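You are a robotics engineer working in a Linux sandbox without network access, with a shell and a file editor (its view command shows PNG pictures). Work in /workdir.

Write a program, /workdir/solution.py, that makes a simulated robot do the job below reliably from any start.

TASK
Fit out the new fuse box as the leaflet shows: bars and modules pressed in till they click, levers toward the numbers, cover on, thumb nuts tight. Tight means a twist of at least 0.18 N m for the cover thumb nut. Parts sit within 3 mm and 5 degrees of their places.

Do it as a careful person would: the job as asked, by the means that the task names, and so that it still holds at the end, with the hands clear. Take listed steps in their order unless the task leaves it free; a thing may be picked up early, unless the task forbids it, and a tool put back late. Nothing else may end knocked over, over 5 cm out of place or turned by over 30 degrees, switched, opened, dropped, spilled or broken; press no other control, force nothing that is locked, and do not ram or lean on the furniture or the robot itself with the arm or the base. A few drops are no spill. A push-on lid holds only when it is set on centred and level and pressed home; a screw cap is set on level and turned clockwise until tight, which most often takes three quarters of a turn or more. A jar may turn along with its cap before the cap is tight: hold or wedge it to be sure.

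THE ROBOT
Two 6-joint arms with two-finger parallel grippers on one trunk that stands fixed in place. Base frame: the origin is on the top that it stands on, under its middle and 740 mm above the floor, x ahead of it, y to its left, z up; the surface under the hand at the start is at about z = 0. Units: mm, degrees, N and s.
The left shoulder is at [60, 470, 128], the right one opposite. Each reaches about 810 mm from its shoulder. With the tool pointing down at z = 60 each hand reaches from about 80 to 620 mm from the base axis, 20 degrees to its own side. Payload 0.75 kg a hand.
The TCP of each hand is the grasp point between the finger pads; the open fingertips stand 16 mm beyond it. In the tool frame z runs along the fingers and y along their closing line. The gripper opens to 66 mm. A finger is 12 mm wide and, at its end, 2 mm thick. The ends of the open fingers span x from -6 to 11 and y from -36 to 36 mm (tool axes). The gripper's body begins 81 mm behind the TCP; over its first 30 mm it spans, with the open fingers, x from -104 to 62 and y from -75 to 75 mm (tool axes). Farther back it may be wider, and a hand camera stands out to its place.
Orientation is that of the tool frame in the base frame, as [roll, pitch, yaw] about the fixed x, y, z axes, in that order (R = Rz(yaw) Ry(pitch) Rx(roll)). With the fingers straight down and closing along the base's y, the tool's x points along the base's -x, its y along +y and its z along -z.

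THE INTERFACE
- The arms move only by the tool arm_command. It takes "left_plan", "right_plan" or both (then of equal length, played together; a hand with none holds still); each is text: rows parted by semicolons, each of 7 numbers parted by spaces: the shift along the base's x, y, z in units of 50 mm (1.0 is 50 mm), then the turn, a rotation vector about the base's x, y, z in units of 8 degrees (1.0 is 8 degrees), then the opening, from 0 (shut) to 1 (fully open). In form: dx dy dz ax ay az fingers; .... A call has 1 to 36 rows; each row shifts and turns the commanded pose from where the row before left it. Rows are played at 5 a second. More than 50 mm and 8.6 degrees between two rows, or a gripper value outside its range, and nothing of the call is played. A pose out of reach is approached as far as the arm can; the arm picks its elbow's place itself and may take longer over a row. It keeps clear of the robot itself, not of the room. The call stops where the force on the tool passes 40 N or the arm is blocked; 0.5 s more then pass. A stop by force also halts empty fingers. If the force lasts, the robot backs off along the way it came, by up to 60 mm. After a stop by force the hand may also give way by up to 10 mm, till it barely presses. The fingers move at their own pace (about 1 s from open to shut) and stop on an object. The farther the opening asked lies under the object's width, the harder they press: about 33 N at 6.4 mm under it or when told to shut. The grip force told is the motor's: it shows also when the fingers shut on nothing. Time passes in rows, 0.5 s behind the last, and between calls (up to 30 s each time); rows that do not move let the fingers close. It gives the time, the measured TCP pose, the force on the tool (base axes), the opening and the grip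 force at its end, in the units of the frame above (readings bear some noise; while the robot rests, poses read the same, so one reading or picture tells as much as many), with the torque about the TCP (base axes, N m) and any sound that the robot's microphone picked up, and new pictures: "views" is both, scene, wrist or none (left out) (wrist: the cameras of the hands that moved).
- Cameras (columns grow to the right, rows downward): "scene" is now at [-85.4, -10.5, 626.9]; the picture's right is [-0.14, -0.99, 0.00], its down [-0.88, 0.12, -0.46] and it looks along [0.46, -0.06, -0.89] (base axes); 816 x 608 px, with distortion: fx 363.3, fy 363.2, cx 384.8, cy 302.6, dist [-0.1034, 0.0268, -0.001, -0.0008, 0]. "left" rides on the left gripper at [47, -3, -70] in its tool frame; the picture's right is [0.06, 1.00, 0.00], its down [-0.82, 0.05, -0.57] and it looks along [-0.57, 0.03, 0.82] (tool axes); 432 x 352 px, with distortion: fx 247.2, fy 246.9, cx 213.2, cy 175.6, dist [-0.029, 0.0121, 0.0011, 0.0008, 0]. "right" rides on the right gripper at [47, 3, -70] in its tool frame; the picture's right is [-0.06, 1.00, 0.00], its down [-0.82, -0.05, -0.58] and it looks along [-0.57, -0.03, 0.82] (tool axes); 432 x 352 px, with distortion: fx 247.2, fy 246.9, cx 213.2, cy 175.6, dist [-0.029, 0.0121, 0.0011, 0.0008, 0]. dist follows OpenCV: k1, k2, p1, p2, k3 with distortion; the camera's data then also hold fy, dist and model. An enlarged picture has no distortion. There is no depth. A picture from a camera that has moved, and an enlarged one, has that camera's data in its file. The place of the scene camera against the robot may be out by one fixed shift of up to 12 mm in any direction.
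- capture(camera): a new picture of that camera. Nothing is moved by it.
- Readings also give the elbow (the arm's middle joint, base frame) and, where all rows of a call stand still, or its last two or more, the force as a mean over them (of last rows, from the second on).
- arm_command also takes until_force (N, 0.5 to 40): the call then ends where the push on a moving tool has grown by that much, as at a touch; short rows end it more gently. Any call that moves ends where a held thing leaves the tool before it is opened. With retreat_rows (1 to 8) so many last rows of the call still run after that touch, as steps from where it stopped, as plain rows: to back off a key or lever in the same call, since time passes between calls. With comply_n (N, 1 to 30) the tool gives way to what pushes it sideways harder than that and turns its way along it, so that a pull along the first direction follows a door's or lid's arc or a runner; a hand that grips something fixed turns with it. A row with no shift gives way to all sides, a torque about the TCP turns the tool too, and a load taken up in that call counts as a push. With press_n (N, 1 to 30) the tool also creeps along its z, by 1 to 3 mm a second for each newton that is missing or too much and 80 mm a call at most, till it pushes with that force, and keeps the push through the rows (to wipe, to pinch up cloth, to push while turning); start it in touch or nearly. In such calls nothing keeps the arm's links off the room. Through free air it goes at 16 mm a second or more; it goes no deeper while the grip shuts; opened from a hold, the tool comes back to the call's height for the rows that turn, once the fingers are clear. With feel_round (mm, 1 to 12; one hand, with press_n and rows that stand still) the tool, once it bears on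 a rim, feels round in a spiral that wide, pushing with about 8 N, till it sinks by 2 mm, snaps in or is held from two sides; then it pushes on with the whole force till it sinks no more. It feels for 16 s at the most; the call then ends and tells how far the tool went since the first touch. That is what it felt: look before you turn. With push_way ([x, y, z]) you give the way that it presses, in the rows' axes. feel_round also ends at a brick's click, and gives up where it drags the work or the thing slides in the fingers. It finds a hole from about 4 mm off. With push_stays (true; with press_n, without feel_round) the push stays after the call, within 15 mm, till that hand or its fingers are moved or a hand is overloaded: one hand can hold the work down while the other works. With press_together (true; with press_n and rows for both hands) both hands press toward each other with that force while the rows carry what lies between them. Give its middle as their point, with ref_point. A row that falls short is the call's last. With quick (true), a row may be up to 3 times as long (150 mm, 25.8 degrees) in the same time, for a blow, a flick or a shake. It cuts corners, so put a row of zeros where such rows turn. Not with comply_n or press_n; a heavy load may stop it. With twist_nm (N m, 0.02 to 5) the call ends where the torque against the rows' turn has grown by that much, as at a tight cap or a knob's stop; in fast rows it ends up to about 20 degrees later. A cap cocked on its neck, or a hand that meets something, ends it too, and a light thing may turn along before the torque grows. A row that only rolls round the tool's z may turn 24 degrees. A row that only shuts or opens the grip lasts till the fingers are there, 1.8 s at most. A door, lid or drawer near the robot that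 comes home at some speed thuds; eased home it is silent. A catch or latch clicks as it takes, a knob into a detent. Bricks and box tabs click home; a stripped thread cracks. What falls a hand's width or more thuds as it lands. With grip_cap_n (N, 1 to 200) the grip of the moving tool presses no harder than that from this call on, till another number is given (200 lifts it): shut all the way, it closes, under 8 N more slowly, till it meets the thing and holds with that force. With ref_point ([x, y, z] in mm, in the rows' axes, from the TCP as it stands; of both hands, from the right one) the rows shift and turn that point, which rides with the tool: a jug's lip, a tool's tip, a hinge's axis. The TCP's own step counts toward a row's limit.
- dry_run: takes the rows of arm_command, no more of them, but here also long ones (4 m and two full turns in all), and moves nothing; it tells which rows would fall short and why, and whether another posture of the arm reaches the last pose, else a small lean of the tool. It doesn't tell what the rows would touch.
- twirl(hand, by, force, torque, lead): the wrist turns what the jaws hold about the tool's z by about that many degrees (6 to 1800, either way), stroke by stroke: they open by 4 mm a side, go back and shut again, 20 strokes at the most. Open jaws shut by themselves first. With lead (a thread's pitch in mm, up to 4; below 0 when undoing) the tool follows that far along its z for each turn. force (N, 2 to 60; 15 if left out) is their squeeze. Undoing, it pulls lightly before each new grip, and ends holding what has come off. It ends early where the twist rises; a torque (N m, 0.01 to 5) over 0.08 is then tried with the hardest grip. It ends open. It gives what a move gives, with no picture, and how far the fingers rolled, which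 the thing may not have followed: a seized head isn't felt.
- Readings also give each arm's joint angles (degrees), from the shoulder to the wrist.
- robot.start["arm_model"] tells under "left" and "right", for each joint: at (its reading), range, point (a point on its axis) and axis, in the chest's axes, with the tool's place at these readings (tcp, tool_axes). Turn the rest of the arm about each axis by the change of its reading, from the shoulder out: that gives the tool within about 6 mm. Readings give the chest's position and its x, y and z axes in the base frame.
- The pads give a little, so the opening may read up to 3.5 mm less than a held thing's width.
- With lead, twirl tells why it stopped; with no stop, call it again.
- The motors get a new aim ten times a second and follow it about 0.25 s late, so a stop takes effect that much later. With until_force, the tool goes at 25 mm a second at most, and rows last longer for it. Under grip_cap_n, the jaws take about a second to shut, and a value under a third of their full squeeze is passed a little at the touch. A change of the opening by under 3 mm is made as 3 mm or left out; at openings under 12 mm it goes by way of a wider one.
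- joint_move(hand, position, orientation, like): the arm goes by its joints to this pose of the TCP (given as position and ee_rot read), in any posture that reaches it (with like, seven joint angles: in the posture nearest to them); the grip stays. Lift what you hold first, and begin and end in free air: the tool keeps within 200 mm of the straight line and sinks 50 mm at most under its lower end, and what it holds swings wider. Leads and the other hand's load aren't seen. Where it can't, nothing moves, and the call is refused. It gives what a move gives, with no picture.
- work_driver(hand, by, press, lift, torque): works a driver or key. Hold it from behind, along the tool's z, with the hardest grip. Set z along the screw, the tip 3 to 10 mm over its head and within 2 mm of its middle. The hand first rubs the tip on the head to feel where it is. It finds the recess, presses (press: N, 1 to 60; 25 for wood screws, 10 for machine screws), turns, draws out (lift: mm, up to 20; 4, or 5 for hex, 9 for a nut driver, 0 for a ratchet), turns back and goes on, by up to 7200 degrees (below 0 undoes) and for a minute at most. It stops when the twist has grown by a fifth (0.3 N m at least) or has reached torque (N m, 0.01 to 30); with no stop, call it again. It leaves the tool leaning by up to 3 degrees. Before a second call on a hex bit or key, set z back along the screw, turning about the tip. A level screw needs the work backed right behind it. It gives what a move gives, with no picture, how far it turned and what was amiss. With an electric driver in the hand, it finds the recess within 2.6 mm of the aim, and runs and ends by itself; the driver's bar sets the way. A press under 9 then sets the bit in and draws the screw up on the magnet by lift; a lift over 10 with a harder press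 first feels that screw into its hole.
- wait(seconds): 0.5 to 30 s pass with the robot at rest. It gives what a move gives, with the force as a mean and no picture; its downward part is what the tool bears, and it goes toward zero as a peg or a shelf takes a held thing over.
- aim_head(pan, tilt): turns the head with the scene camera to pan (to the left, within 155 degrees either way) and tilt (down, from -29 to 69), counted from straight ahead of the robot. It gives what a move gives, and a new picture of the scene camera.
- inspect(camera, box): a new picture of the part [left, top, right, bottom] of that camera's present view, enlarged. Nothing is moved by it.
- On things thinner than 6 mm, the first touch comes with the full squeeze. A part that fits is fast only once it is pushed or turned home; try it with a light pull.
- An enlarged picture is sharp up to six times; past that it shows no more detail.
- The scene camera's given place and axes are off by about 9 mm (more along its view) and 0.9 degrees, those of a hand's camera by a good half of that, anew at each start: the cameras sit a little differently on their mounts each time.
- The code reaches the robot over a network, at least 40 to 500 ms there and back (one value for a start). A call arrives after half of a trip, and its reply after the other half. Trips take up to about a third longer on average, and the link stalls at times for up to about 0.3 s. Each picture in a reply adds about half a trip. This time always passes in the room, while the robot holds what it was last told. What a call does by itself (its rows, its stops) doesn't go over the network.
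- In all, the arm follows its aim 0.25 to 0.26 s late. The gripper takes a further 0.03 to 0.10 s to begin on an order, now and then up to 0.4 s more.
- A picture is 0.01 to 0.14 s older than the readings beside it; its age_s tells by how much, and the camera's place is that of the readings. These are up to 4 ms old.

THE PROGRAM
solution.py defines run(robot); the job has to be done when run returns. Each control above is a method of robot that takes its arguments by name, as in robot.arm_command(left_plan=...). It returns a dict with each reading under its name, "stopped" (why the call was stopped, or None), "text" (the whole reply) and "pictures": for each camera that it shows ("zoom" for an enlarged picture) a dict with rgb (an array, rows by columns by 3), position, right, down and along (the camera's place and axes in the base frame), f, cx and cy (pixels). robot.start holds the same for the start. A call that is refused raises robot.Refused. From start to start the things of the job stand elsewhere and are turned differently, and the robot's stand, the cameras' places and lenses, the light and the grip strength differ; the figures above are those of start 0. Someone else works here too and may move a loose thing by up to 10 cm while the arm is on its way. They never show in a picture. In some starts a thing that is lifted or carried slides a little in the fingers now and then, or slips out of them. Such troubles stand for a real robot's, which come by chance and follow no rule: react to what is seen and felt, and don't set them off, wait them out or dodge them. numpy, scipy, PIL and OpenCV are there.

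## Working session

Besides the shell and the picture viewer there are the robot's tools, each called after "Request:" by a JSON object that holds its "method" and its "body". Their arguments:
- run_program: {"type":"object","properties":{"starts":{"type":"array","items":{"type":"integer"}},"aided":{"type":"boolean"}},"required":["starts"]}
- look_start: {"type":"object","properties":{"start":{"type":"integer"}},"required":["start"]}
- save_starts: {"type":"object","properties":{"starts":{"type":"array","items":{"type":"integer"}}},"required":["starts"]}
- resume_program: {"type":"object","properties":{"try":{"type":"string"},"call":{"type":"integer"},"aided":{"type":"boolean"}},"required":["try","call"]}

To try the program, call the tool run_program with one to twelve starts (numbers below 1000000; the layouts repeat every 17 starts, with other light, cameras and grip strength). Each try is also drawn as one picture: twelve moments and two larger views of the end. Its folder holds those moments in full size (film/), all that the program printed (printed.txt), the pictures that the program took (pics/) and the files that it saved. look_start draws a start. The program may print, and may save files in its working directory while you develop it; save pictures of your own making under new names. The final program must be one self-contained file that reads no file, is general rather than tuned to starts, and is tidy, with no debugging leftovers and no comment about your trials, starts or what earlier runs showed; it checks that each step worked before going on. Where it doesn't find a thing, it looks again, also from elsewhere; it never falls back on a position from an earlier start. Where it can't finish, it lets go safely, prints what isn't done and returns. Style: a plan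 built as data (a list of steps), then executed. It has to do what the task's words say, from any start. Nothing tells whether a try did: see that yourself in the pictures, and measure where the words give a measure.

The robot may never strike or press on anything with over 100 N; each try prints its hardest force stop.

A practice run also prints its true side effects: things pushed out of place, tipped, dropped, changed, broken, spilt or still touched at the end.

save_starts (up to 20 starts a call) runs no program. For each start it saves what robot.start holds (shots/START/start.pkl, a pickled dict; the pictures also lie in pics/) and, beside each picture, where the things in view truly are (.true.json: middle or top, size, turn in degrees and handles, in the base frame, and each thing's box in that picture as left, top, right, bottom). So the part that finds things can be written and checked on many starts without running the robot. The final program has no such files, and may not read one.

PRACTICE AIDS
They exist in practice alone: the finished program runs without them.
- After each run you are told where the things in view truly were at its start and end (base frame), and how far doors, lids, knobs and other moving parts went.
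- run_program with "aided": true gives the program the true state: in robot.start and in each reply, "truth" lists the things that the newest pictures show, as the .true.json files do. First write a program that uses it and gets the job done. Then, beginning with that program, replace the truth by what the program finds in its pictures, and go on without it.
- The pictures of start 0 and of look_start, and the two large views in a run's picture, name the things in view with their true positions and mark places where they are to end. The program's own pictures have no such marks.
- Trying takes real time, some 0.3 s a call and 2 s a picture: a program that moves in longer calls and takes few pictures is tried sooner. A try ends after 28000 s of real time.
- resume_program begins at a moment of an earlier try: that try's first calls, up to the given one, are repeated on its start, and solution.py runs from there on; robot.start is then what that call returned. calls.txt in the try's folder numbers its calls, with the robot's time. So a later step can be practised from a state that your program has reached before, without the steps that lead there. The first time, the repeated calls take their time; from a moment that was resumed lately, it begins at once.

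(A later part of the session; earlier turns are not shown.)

```bash
cd /workdir; cat src/a_geometry.py src/h_calibration.py
```

```text
"""Fits out the fuse box: terminal bars, modules, cover and thumb nuts.

The job is a list of steps (PLAN). For each step the part is found by matching its shape with the pictures, brought
to its seat by as few grips as its pose and the arms' reach allow, lined up under the hand's camera and fastened.
Lengths are in millimetres and angles in degrees.
"""
import copy
import itertools
from dataclasses import dataclass, field, replace
from functools import cached_property, lru_cache

import cv2
import numpy as np
from scipy.optimize import least_squares
from scipy.spatial import ConvexHull
from scipy.spatial.transform import Rotation

RANDOM = np.random.default_rng(0)


class Trouble(Exception):
    """Something did not go as planned."""


# ---------------------------------------------------------------------------
# Poses: 4 x 4 matrices, or stacks of them
# ---------------------------------------------------------------------------

def pose(position=(0, 0, 0), rotation=None):
    T = np.zeros(np.shape(position)[:-1] + (4, 4)) + np.eye(4)
    T[..., :3, 3] = position
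    if rotation is not None:
        T[..., :3, :3] = rotation
    return T


def shift(x=0.0, y=0.0, z=0.0):
    return pose(np.stack(np.broadcast_arrays(x, y, z), -1))


def turn(axis, degrees):
    """A turn about axis 0, 1 or 2."""
    angle, i, j = np.radians(degrees), (axis + 1) % 3, (axis + 2) % 3
    T = np.zeros(np.shape(angle) + (4, 4)) + np.eye(4)
    T[..., i, i] = T[..., j, j] = np.cos(angle)
    T[..., j, i], T[..., i, j] = np.sin(angle), -np.sin(angle)
    return T


def inverse(T):
    return np.linalg.inv(T)


def apply(T, points):
    """The points in the outer frame; for a stack of poses, one set of points each."""
    origin = T[..., None, :3, 3] if T.ndim > 2 else T[:3, 3]
    return np.asarray(points, float) @ np.swapaxes(T[..., :3, :3], -1, -2) + origin


def from_vector(v):
    """The pose with shift v[:3] and rotation vector v[3:]."""
    v = np.asarray(v, float)
    rotation = Rotation.from_rotvec(v[..., 3:].reshape(-1, 3), degrees=True).as_matrix()
    return pose(v[..., :3], rotation.reshape(*v.shape[:-1], 3, 3))


def difference(A, B):
    """The shift and the turn, in the outer axes, that take pose B to pose A."""
    between = Rotation.from_matrix(A[..., :3, :3] @ np.swapaxes(B[..., :3, :3], -1, -2))
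    return np.concatenate([A[..., :3, 3] - B[..., :3, 3], between.as_rotvec(degrees=True)], -1)


def moved(T, v):
    """Pose T after a shift and a turn about its own origin, both in the outer axes."""
    step = from_vector(v)
    return pose(T[..., :3, 3] + step[..., :3, 3], step[..., :3, :3] @ T[..., :3, :3])


def raised(T, height):
    return shift(z=height) @ T


def size(v):
    return np.linalg.norm(v, axis=-1)


def unit(v):
    return v / (size(v)[..., None] + 1e-12)


def spreads(*sigmas, axes=None):
    """The information matrix for these standard errors of shift and turn, along the axes of a pose."""
    R = np.kron(np.eye(2), np.eye(3) if axes is None else axes[:3, :3])
    return R @ np.diag(1.0 / np.square(sigmas)) @ R.T


def evenly(shift_error, turn_error):
    return spreads(*[shift_error] * 3, *[turn_error] * 3)


def swayed(centre, T, information):
    """The covariance of the pose T when it moves with a frame at `centre`, whose pose is known that well."""
    lever = np.eye(6)
    lever[:3, 3:] = np.radians(np.cross(np.eye(3), T[:3, 3] - centre)).T
    return lever @ np.linalg.inv(information) @ lever.T


DOWN = turn(1, 180)

# ---------------------------------------------------------------------------
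# Arm kinematics. Joints: waist, shoulder, elbow, forearm roll, wrist, hand roll
# ---------------------------------------------------------------------------

SHOULDERS = {"left": np.array([60.0, 470.0, 128.0]), "right": np.array([60.0, -470.0, 128.0])}
UPPER_ARM, ELBOW_OFFSET, FOREARM, HAND_LENGTH = 300.0, 60.0, 300.0, 199.7
JOINT_AXES = (2, 1, 1, 2, 1, 2)
JOINT_LOW = np.array([-150.0, -75.0, 20.0, -115.0, 18.0, -168.0])
JOINT_HIGH = np.array([150.0, 70.0, 160.0, 115.0, 122.0, 168.0])


def joint_frames(shoulder, q):
    """Frames after each of the six joints, and the tool's."""
    q = np.moveaxis(np.asarray(q, float), -1, 0)
    steps = [pose(shoulder) @ turn(2, q[0]), turn(1, q[1]), shift(ELBOW_OFFSET, 0, UPPER_ARM) @ turn(1, q[2]),
             turn(2, q[3]), shift(z=FOREARM) @ turn(1, q[4]), turn(2, q[5]), shift(z=HAND_LENGTH)]
    return list(itertools.accumulate(steps, np.matmul))


def tool_pose(shoulder, q):
    return joint_frames(shoulder, q)[-1]


def joints_for(shoulder, T):
    """Joint angles for a tool pose, with the elbow up; not numbers where it is too far."""
    wrist = T[..., :3, 3] - HAND_LENGTH * T[..., :3, 2] - shoulder
    upper, far = np.hypot(UPPER_ARM, ELBOW_OFFSET), size(wrist)
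    line = np.arctan2(size(wrist[..., :2]), wrist[..., 2])
    with np.errstate(invalid="ignore"):
        first = line - np.arccos((upper ** 2 + far ** 2 - FOREARM ** 2) / (2 * upper * far))
        second = line + np.arccos((FOREARM ** 2 + far ** 2 - upper ** 2) / (2 * FOREARM * far))
    waist, lift = np.arctan2(wrist[..., 1], wrist[..., 0]), first - np.arctan2(ELBOW_OFFSET, UPPER_ARM)
    M = turn(1, -np.degrees(second)) @ turn(2, -np.degrees(waist)) @ T
    return np.degrees(np.stack([waist, lift, second - lift, np.arctan2(M[..., 1, 2], M[..., 0, 2]),
                                np.arccos(np.clip(M[..., 2, 2], -1, 1)), np.arctan2(M[..., 2, 1], -M[..., 2, 0])], -1))


def joint_margin(q):
    """Degrees left to the nearest limit. The wrist bends less where the gripper's back faces the forearm."""
    folded = JOINT_HIGH[4] - 0.45 * (np.abs(q[..., 5]) - 125.0) - q[..., 4]
    return np.nan_to_num(np.minimum(np.minimum(q - JOINT_LOW, JOINT_HIGH - q).min(-1), folded), nan=-1e3)


def wrist_reach(q):
    """The level distance from the shoulder to the wrist."""
    lift, forearm = np.radians(q[..., 1]), np.radians(q[..., 1] + q[..., 2])
    return UPPER_ARM * np.sin(lift) + ELBOW_OFFSET * np.cos(lift) + FOREARM * np.sin(forearm)


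# ---------------------------------------------------------------------------
# Calibration: the errors of the joints' readings and of the cameras' places, from views of the base and the fingers
# ---------------------------------------------------------------------------

HEAD_ERRORS = (9, 9, 12, 0.9, 0.9, 0.9)
ARM_ERRORS = (0.8, 0.8, 0.8, 2.5, 2.0, 4.0, 4, 4, 4, 0.6, 0.6, 0.6, 1.5, 1.5, 1.5)


class Sighting:
    """The pose of a thing in a camera's frame. `stated` is the head camera's stated pose, or the joints' readings."""

    def __init__(self, fit, arm=None, stated=None):
        self.arm, self.stated, self.T = arm, stated, inverse(fit.view.T) @ fit.T
        axes = np.kron(np.eye(2), fit.view.T[:3, :3])
        spread = np.linalg.inv(axes.T @ fit.information @ axes + spreads(50, 50, 50, 10, 10, 10))
        spread += swayed(np.zeros(3), self.T, evenly(0.4, 0.15)) + np.diag([0.04] * 3 + [0.02] * 3)
        self.weights = np.linalg.inv(np.linalg.cholesky(spread))


class Calibration:
    def __init__(self, table, base_fit):
        self.table, self.base = table, BASE.levelled(base_fit.T)
        self.sightings = [Sighting(base_fit, stated=base_fit.view.T @ inverse(table.correction))]
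        self.errors = np.r_[50, 50, 10, HEAD_ERRORS, ARM_ERRORS, ARM_ERRORS]
        self.values = np.zeros(len(self.errors))

    def adopt(self, values):
        self.table.base, self.table.correction = self.base @ shift(*values[:2]) @ turn(2, values[2]), from_vector(values[3:9])
        for arm, own in zip(self.table.arms, values[9:].reshape(2, -1)):
            arm.offsets, arm.mount, arm.shoulder = own[:6], moved(arm.read_mount, own[6:12]), SHOULDERS[arm.hand] + own[12:]

    def misfits(self, values):
        self.adopt(values)
        misfits = []
        for seen in self.sightings:
            if seen.arm is None:
                expected = inverse(seen.stated @ self.table.correction) @ self.table.base
            elif seen.stated is None:
                expected = inverse(seen.arm.mount)
            else:
                expected = inverse(tool_pose(seen.arm.shoulder, seen.stated + seen.arm.offsets) @ seen.arm.mount) @ self.table.base
            misfit = seen.weights @ difference(expected, seen.T)
            misfits.append(misfit / (1 + misfit @ misfit / 30) ** 0.35)
        return np.concatenate([values / self.errors, *misfits])

    def solve(self):
        self.values = least_squares(self.misfits, self.values, x_scale=self.errors, max_nfev=15, ftol=1e-3).x
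        self.adopt(self.values)

    def viewpoints(self, arm, room, count):
        """Postures from which the hand's camera sees the base, as unlike each other as can be."""
        distance = RANDOM.uniform(220, 560, 4000)
        bearing, slant, roll = RANDOM.uniform((0, 0, 0), (360, 52, 360), (len(distance), 3)).T
        aside = turn(0, RANDOM.uniform(-18, 0, len(distance))) @ turn(1, RANDOM.uniform(-8, 8, len(distance)))
        cameras = raised(self.table.base, 30) @ turn(2, bearing) @ turn(1, slant) @ shift(z=distance) @ DOWN @ turn(2, roll) @ aside
        tools = cameras @ inverse(arm.mount)
        q = joints_for(arm.shoulder, tools)
        good = np.flatnonzero((joint_margin(q) > 10) & (tools[:, 2, 2] < -0.4) & (wrist_reach(q) > 150))
        good = good[np.minimum(np.min(room.for_hand(tools[good], 66), 0), room.for_forearm(arm.shoulder, q[good])) > 40]
        good = good[np.argsort(distance[good])[:max(60, len(good) // 3)]]
        chosen, scaled = [0], q[good] / (25, 25, 25, 25, 20, 70)
        while len(chosen) < min(count, len(good)):
            chosen.append(size(scaled[:, None] - scaled[chosen]).min(1).argmax())
        return sorted(q[good[chosen]], key=lambda joints: joints[5]) if len(good) else []

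    def measure(self, arm, room):
        seen = 0
        for posture, opening in zip(self.viewpoints(arm, room, 8), itertools.cycle((66, 40, 20))):
            arm.opening = opening
            arm.follow(passage(arm, room, posture), 3)
            view, read = arm.look()
            tool, width = view.T @ inverse(arm.mount), round(arm.width * 2) / 2
            doubt = swayed(view.eye, self.table.base, evenly(8, 3.5) if seen < 2 else evenly(3, 1.2)) + np.diag([9, 9, 9, 1, 1, 1])
            base = sight(view, BASE.shape, self.table.base, np.linalg.inv(doubt), [(fingers(width), tool)], 4 if seen < 2 else 2)
            tips = sight(view, Shape(finger_pieces(width), 0.7), tool, np.linalg.inv(swayed(view.eye, tool, evenly(4, 0.6))))
            note("calibration", round(base.quality, 2), round(tips.quality, 2), difference(base.T, self.table.base), view=view,
                 draw=[(BASE.shape, base.T), (Shape(finger_pieces(width), 0.7), tips.T)])
            if tips.quality > 0.4:
                self.sightings.append(Sighting(tips, arm))
            if base.quality > 0.3:
                self.sightings.append(Sighting(base, arm, read))
                seen += 1
            self.solve()
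        if seen < 3:
            raise Trouble(f"the {arm.hand} hand's camera does not find the base")
```

```bash
cd /workdir; cat src/i_job.py
```

```text
# ---------------------------------------------------------------------------
# The job
# ---------------------------------------------------------------------------

@dataclass
class Load:
    """A part in a hand, its pose in the tool's frame, and its shape as the hand's camera sees it."""
    step: Step
    grip: Grip
    in_hand: np.ndarray
    shape: Shape

    @property
    def askew(self):
        """Whether it has slid too far in the fingers to be pressed home."""
        slide = inverse(self.in_hand) @ inverse(self.grip.T)
        tips = apply(self.grip.T, FINGER_END)
        return size(apply(slide, tips) - tips) > 5.5 or size(difference(slide, np.eye(4))[3:]) > 10


class Job:
    def __init__(self, robot):
        self.robot, self.arms = robot, [Arm(robot, hand) for hand in SHOULDERS]
        self.table = Table(robot, self.arms)
        self.failed_grips, self.caught, self.seen_base = [], [], None

    # Getting to know the table

    def prepare(self):
        table = self.table
        park(self.arms)
        base = self.find_base()
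        calibration = Calibration(table, base)
        calibration.solve()
        self.survey()
        room = table.room()
        for arm in self.arms:
            calibration.measure(arm, room)
            park([arm], room)
        note("calibrated", calibration.values, table.base[:3, 3])
        self.survey()

    def find_base(self):
        for effort, pan in itertools.product((2, 4), self.table.pans):
            self.table.face(pan)
            fit = self.table.find(BASE, effort=effort)
            if fit:
                return fit
        raise Trouble("the base is not found")

    def survey(self):
        table, views = self.table, []
        table.leaflets = []
        for pan in table.pans:
            table.face(pan)
            table.find_leaflets()
            table.find_parts([step for step in PLAN if step not in table.seated and (not views or step not in table.loose)])
            views.append(table.view)
            note("survey", pan, len(table.leaflets), view=table.view, draw=table.things() + [(LEAFLET.shape, T) for T in table.leaflets])
        table.map_clutter(views)
        table.face(table.pans[0])

    def look_again(self, step, caught, afresh):
        """Has the head find the base and the loose parts anew. Afresh, it forgets where this part and the clutter were."""
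        table, held = self.table, [arm.load.step for arm in self.arms if arm.load]
        park(self.arms, table.room())
        table.face(table.pans[0])
        before, views = table.loose.pop(step, None), []
        table.follow_base()
        wanted = [other for other in PLAN if other not in table.seated + held]
        there = NO_FIT if held else table.find_at_seat(step)
        if caught or there.quality > GOOD_MATCH:
            table.loose[step] = there.T if there.quality > GOOD_MATCH else table.base @ step.seat
            wanted.remove(step)
        elif before is not None and not afresh:
            table.loose[step] = before
        for pan in table.pans:
            if wanted or afresh:
                table.face(pan)
                table.find_parts(wanted, strays=True)
                wanted = [other for other in wanted if other not in table.loose]
                views.append(table.view)
                note("again", pan, [step.name for step in wanted], view=table.view, draw=table.things())
        if afresh and not wanted and not held:
            table.map_clutter(views)

    # Moving parts

    def hover(self, arm, tools, room):
        """Goes to the first of these poses that the arm can reach."""
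        park([other for other in self.arms if other is not arm], room)
        postures = joints_for(arm.shoulder, tools)
        margins = joint_margin(postures)
        if margins.max() < -2:
            raise Trouble("the place is out of reach")
        arm.follow(passage(arm, room, postures[np.argmax(margins >= min(2, margins.max()))]), 2)

    def rise(self, arm, height):
        tool = arm.tool
        heights = np.arange(height, 0, -5.0)
        heights = heights[joint_margin(joints_for(arm.shoulder, raised(tool, heights))) > -3]
        if len(heights):
            arm.glide(raised(tool, heights[0]), rest=0)

    def sight_loose(self, arm, step, T, doubt):
        """The pose of a loose part near T, as the hand's camera sees it."""
        view, _ = arm.look()
        kind, tool = step.kind, view.T @ inverse(arm.mount)
        others = [(shape, P) for shape, P in self.table.things(step) if in_line(view, shape, P, kind.shape, T)]
        others.append((fingers(round(arm.width)), tool))
        if kind.lies_flat(T):
            level, upright_nut = moved(T, 0.6 * difference(kind.levelled(T), T)), kind is NUT and abs(T[2, 2]) > 0.5
            near, far = (sight(view, kind.shape, level, spreads(d, d, 0.8, 0.35, 0.35, 0.2 if upright_nut else 0.7 * d), others, tries)
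                         for d, tries in ((doubt, 1), (9, 2)))
        else:
            near, far = (sight(view, kind.shape, T, anyhow(kind, T, 0.7 * d, d), others, 2) for d in (doubt, 9))
        fit = far if far.quality > 1.12 * near.quality else near
        colours = colour_match(view, kind.shape, fit.T, others)
        note("loose", step.name, near.quality, far.quality, colours, difference(fit.T, T), view=view, draw=[(kind.shape, fit.T), others[-1]])
        if fit.quality * np.sqrt(max(colours, 0.25)) < 0.24:
            raise Trouble("it is not where it was seen")
        return fit.T

    def sight_load(self, arm, view, others=(), play=1.0):
        """Sees how the part sits in the hand. It is taken to have slid only where that fits the picture much better."""
        load, tool = arm.load, view.T @ inverse(arm.mount)
        if not arm.holds:
            raise Trouble("it is not between the fingers")
        T, others = tool @ load.in_hand, [(fingers(round(arm.width)), tool), *others]
        kept, slid = (np.linalg.inv(swayed(apply(tool, FINGER_END), T, spreads(*errors, axes=tool)))
                      for errors in (play * np.array([0.6, 0.5, 0.6, 0.4, 0.7, 0.4]), (3.5, 0.6, 3.5, 0.8, 7, 0.8)))
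        near = fit_edges(view, load.shape, T, kept, others, (round(3 * play), 2, 2))
        far = sight(view, load.shape, T, slid, others, 2 if near.quality > 0.45 else 5)
        fit = far if far.quality > max(1.2 * near.quality, 0.38) else near
        note("load", near.quality, far.quality, arm.width, difference(inverse(tool) @ fit.T, load.in_hand), view=view, draw=[(load.shape, fit.T), others[0]])
        if size(difference(fit.T, T)) > 0.7:
            T, load.in_hand = fit.T, inverse(tool) @ fit.T
        return T

    def pick(self, step, arm, grip):
        """Closes the fingers on a loose part, unless it turns out to lie otherwise than the grip was chosen for."""
        table, kind, shape = self.table, step.kind, step.kind.shape
        planned, arm.opening = table.loose[step], grip.opening
        tools = grip.before(planned, np.array([40.0, 34] if grip.spare else [90.0, 75, 60, 45, 35]))
        seen = apply(inverse(tools @ arm.mount), apply(planned, shape.middle)[None])[:, 0]
        in_view = np.r_[size(seen[:-1, :2]) < 0.55 * seen[:-1, 2], True]
        self.failed_grips.append(grip)
        self.hover(arm, tools[in_view], table.room())
        T = self.sight_loose(arm, step, planned, 5)
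        table.loose[step] = kind.levelled(T) if kind.lies_flat(T) else T
        if size(difference(T, planned)) > 8:
            self.failed_grips.pop()
            return False
        for distance, doubt in ((28, 2), (10, 1.5), (0, 1.5)):
            arm.reach(grip.before(T, distance), 2.5 if distance > 10 else 1.3)
            note("at", distance, difference(arm.tool, grip.before(T, distance)), arm.reply[arm.hand + "_force"])
            if grip.beside and not distance:
                arm.glide(T @ shift(z=-1.2) @ grip.T, step=2, rest=2)
            T = self.sight_loose(arm, step, T, doubt)
        off = difference(inverse(arm.tool) @ T, inverse(grip.T))
        note("grip", off)
        if size(off[:3]) > 4.5:
            raise Trouble("the fingers are not at it")
        arm.set_opening(0)
        arm.load, arm.caught = Load(step, grip, moved(inverse(grip.T), off * (1, 0, 1, 0, 1, 0)), shape), False
        del table.loose[step]
        view, _ = arm.look()
        T = self.sight_load(arm, view, [(table.box, table.base)], 1.7 if kind.lies_flat(T) else 3)
        arm.load.shape = as_seen(view, shape, T, [(fingers(round(arm.width)), T @ inverse(arm.load.in_hand))])
        self.failed_grips.pop()
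        return True

    def let_go(self, arm, height):
        """Opens the fingers and draws them off the part."""
        grip = arm.load.grip
        arm.set_opening(min(grip.opening, WIDEST_RELEASE))
        arm.load = None
        arm.glide(arm.tool @ shift(z=-35) if grip.spare else raised(arm.tool, 25), step=12, rest=0)
        self.rise(arm, height - 25)

    def set_down(self, arm, T):
        load, table = arm.load, self.table
        self.hover(arm, raised(T @ inverse(load.in_hand), np.array([70.0, 55, 40])), table.room())
        self.sight_load(arm, arm.look()[0])
        tool = T @ inverse(load.in_hand)
        arm.reach(raised(tool, 10), 2.5)
        arm.glide(raised(tool, -3), step=4, touching=True)
        note("down", difference(arm.tool, tool), arm.reply[arm.hand + "_force"])
        arm.bear(apply(arm.tool, FINGER_END), 1.0, (0.5, 1))
        table.loose[load.step] = T
        self.let_go(arm, 35)
        table.loose[load.step] = load.step.kind.levelled(self.sight_loose(arm, load.step, T, 3))
        self.rise(arm, 45)

    def fetch(self, step):
        """Brings the part, by way of other places if need be, into a hand that can seat it.

        Gives the arm, the seat on the base, and whether the part sits in its guides already."""
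        table = self.table
        for _ in range(9):
            held, start, seat = any(arm.load for arm in self.arms), table.loose.get(step), table.base @ step.seat
            if not held and start is None:
                raise Trouble("it is not found")
            guided = not held and step.within_guides(inverse(table.base) @ start)
            if guided:
                leg = seating_leg(self.arms, step, seat, table.room(step))
                table.loose[step] = raised(leg.to, start[2, 3] - seat[2, 3])
            else:
                leg = route(self.arms, step, start, seat, table.room(step), self.failed_grips)
            note("leg", step.name, leg.arm.hand, held or (leg.grip.spare and ("spare", leg.grip.width)) or step.kind.grips.index(leg.grip), leg.cost, leg.final, guided, leg.to[:3, 3], leg.to[2, :3])
            if not held and not self.pick(step, leg.arm, leg.grip):
                continue
            if not held and not guided:
                self.rise(leg.arm, 85)
                self.sight_load(leg.arm, leg.arm.look()[0])
            if leg.final:
                return leg.arm, inverse(table.base) @ leg.to, guided
            self.set_down(leg.arm, leg.to)
        raise Trouble("it does not get nearer to its seat")

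    # Seating parts

    def sight_base(self, arm, view, doubt, others):
        """The base's pose as the hand's camera sees it. It stands on the table, so its height and tilt are well known."""
        table, tool = self.table, view.T @ inverse(arm.mount)
        others = [(fingers(round(arm.width)), tool), *others]
        expected = moved(self.seen_base, 0.4 * difference(BASE.levelled(self.seen_base), self.seen_base))
        prior = spreads(doubt, doubt, 0.9, 0.25, 0.25, doubt / 3)
        fit = fit_edges(view, table.box, expected, prior, others, (4, 2, 2))
        if doubt > 2 or fit.quality < 0.35:
            fit = max(fit, sight(view, table.box, expected, spreads(5, 5, 1.2, 0.3, 0.3, 2), others, 2), key=lambda fit: fit.quality)
        note("base", fit.quality, difference(fit.T, self.seen_base), view=view, draw=[(table.box, fit.T), *others])
        if fit.quality < 0.25:
            raise Trouble("the base is not where it was seen")
        self.seen_base = fit.T

    def offset(self, arm, seat, doubt=1.2):
        """How far the held part is off its seat, in the base's axes."""
        view, _ = arm.look()
        part = self.sight_load(arm, view, [(self.table.box, self.seen_base)])
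        self.sight_base(arm, view, doubt, [(arm.load.shape, part)])
        return difference(inverse(self.seen_base) @ part, seat)

    def over_seat(self, arm, seat, x, z):
        """The tool's pose that holds the part that far from its seat."""
        return self.seen_base @ shift(x, 0, z) @ seat @ inverse(arm.load.in_hand)

    def line_up(self, arm, seat, x, z, within):
        for _ in range(4):
            if arm.load.askew:
                raise Trouble("it has slid in the fingers")
            arm.glide(self.over_seat(arm, seat, x, z), rest=2, step=15)
            off = self.offset(arm, seat) - (x, 0, z, 0, 0, 0)
            note("line", x, z, off)
            if size(off[:2]) < within and abs(off[2]) < 4 and size(off[3:]) < 1.5:
                break

    def approach(self, arm, seat):
        """Brings the held part over its seat, or beside it where it has a neighbour."""
        table, way = self.table, arm.load.step.fastening
        self.hover(arm, self.over_seat(arm, seat, way.beside, way.over + np.array([12.0, 6, 0])), table.room())
        off = self.offset(arm, seat, 3)
        note("hover", off)
        if size(off[:2] - (way.beside, 0)) > 2.5 or size(off[3:]) > 1.5:
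            self.line_up(arm, seat, way.beside, way.over, 2.5)
        self.line_up(arm, seat, way.beside * 0.7, way.stages[0], 3.0)

    def lower(self, arm, seat):
        """Lets the part down into its guides; tells whether it has found them."""
        way = arm.load.step.fastening
        self.line_up(arm, seat, way.beside * 0.15, way.stages[1], 1.6)
        arm.glide(*(self.over_seat(arm, seat, -0.04 * way.beside, z) for z in (way.stages[1] - 3, way.resting - 2)),
                  step=4, rest=2, touching=True, until_force=16)
        off = self.offset(arm, seat)
        note("lowered", off, arm.reply[arm.hand + "_force"], arm.caught, bool(arm.reply["stopped"]))
        return arm.caught or (off[2] < way.guided + 3 * (np.abs(off[:2]).max() < 1.0) and size(off[:2]) < 3.5)

    def click_in(self, arm, seat):
        """Presses the part harder and harder till it clicks; tells whether it is home."""
        height = np.inf
        for force in (10, 14, 18, 22, 27, 32, 36):
            arm.press(apply(self.seen_base, seat[:3, 3]), force)
            off = self.offset(arm, seat)
            note("pressed", force, arm.caught, off, arm.reply[arm.hand + "_force"])
            if arm.caught and (off[2] < 1.2 or height - 0.3 < off[2] < 2.5):
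                return True
            if not arm.caught and (size(off[3:]) > 5 or (force > 20 and off[2] > arm.load.step.fastening.guided)):
                return False
            height = off[2]
        return off[2] < 1.2

    def lay_on(self, arm, seat):
        """Bears lightly on the cover; tells whether it lies flat on its posts."""
        arm.press(apply(arm.tool, FINGER_END), 5)
        off = self.offset(arm, seat)
        note("laid", off)
        return off[2] < 2.0 and size(off[3:5]) < 1.5

    def stroke(self, arm, seat):
        """The angles through which the arm has room to turn a nut with one grip: half of a full stroke at least."""
        load, full = arm.load, arm.load.step.fastening.stroke
        angles, grip = np.arange(6.0, full + 1, 6.0), replace(load.grip, T=inverse(load.in_hand))
        costs = grip_costs(arm, grip, self.seen_base @ seat @ turn(2, -angles), self.table.room(), 0, True)
        return angles[np.logical_and.accumulate(np.isfinite(costs) | (angles <= full / 2))]

    def screw_on(self, arm, seat):
        """Turns the nut stroke by stroke till it is down and has withstood the twist in two grips running."""
        load, angles, stops = arm.load, self.stroke(arm, seat), 0
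        arm.caught = True
        for _ in range(3):
            if arm.reply[arm.hand + "_force"][2] < 6:  # the thread only takes a nut that bears on it
                arm.bear(apply(self.seen_base, seat[:3, 3]), 8, (0.5, 1))
                note("bear", arm.reply[arm.hand + "_force"], difference(inverse(self.seen_base) @ arm.tool @ load.in_hand, seat))
        for _ in range(int(4400 / angles[-1])):
            off = difference(inverse(self.seen_base) @ arm.tool @ load.in_hand, seat)
            nut, press = self.seen_base @ shift(*off[:3]) @ seat, 2.0 if off[2] > load.step.fastening.resting - 1 else 0.5
            way = raised(nut, -PITCH * angles / 360 - press) @ turn(2, -angles) @ inverse(load.in_hand)
            reply = arm.follow(joints_for(arm.shoulder, way), 2, touching=True, twist_nm=TWIST)
            stops = stops + 1 if "torque" in (reply["stopped"] or "") and arm.holds else 0
            turned = size(difference(arm.tool @ load.in_hand, nut)[3:])
            note("stroke", _, off[2], turned, reply["stopped"], reply[arm.hand + "_force"], reply[arm.hand + "_moment"], arm.width)
            if stops >= 2 and off[2] < 1.8:
                return True
            arm.set_opening(load.grip.opening)
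            if turned > angles[0]:
                back = raised(nut, 1.0) @ turn(2, angles[0] - angles[angles < turned][::-1]) @ inverse(load.in_hand)
                arm.follow(joints_for(arm.shoulder, back), 2)
            self.close_on(arm, seat, nut)
        raise Trouble("it does not get tight")

    def close_on(self, arm, seat, T):
        """Takes hold of a part that sits at its seat."""
        load = arm.load
        for _ in range(2):
            T = self.sight_seated(arm, load.step, seat, T)
            arm.reach(T @ load.grip.T, 1.3)
        load.in_hand = inverse(arm.tool) @ T
        arm.set_opening(0)

    def sight_seated(self, arm, step, seat, T):
        """The pose of a part that was let go at or just over its seat."""
        view, _ = arm.look()
        tool, before = view.T @ inverse(arm.mount), self.seen_base
        self.sight_base(arm, view, 1.2, [(step.kind.shape, T)])
        T = self.seen_base @ shift(z=difference(inverse(before) @ T, seat)[2]) @ seat
        others = [(self.table.box, self.seen_base), (fingers(round(arm.width)), tool)]
        fit = sight(view, step.kind.shape, T, spreads(1, 1, 1.5, 0.5, 1.5, 0.5, axes=self.seen_base), others)
        colours = colour_match(view, step.kind.shape, fit.T, others)
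        note("on seat", step.name, fit.quality, colours, difference(inverse(self.seen_base) @ fit.T, seat), view=view, draw=[(step.kind.shape, fit.T)])
        if fit.quality * np.sqrt(max(colours, 0.25)) < 0.24 or not step.within_guides(inverse(self.seen_base) @ fit.T):
            raise Trouble("it is not at its seat")
        return fit.T

    def install(self, step):
        table, way, aside = self.table, step.fastening, 0.0
        arm, seat, guided = self.fetch(step)
        self.seen_base = table.base
        if guided:
            arm.caught = step in self.caught
            self.offset(arm, seat, 3)
        else:
            self.approach(arm, seat)
            arm.caught = False
            guided = self.lower(arm, seat)
        for _ in range(5):
            if guided and getattr(self, way.action)(arm, seat):
                return self.leave(arm, seat)
            if arm.caught:
                break
            aside -= way.dodge * np.clip(difference(inverse(self.seen_base) @ arm.tool @ arm.load.in_hand, seat)[4], -1, 1)
            arm.glide(raised(arm.tool, way.stages[1] - way.resting), step=8)
            guided = self.lower(arm, shift(aside) @ seat)
        raise Trouble("it does not go home")

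    def leave(self, arm, seat):
        """Lets go of a fastened part and sees that it stays home."""
        table, step = self.table, arm.load.step
        self.caught += [step] * arm.caught
        self.let_go(arm, 45)
        off = difference(inverse(self.seen_base) @ self.sight_seated(arm, step, seat, self.seen_base @ seat), seat)
        if off[2] > 3.6:
            raise Trouble("it stands proud of its seat")
        table.base = BASE.levelled(moved(table.base, 0.5 * difference(self.seen_base, table.base)))
        table.seated.append(step)
        self.rise(arm, 30)

    def withdraw(self):
        """Draws the hands up. A part that has caught is let go of, never pulled at; tells whether there was one."""
        caught = [arm.load.step for arm in self.arms if arm.load and arm.caught and arm.holds]
        self.caught += caught
        for arm in self.arms:
            if arm.load and (arm.caught or not arm.holds):
                arm.set_opening(min(arm.load.grip.opening, WIDEST_RELEASE))
                arm.load = None
            if arm.tool[2, 3] < 170:
                self.rise(arm, 180 - arm.tool[2, 3])
        return bool(caught)

    def carry_out(self, step):
        self.failed_grips = []
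        for attempt in range(8):
            try:
                if attempt:
                    self.look_again(step, self.withdraw(), attempt % 3 == 0)
                return self.install(step)
            except (Trouble, self.robot.Refused) as trouble:
                reason = trouble
                note("TROUBLE", step.name, str(trouble))
        raise Trouble(f"the {step.name} is not fitted: {reason}")

    def finish(self):
        """Sets down what is still held and draws the hands clear."""
        self.withdraw()
        for arm in self.arms:
            if arm.load:
                room, grip = self.table.room(), replace(arm.load.grip, T=inverse(arm.load.in_hand))
                places, cramped = resting_places(arm.load.step.kind, room, 1200)
                self.set_down(arm, places[np.argmin(grip_costs(arm, grip, places, room, 70) + cramped)])
        park(self.arms, self.table.room())


def run(robot):
    job = Job(robot)
    try:
        job.prepare()
        for step in PLAN:
            job.carry_out(step)
    except (Trouble, robot.Refused) as trouble:
        print(f"Stopped: {trouble}. Not done: {', '.join(step.name for step in PLAN if step not in job.table.seated)}.")
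    try:
        job.finish()
    except (Trouble, robot.Refused) as trouble:
        print(f"The hands are not parked: {trouble}.")
```

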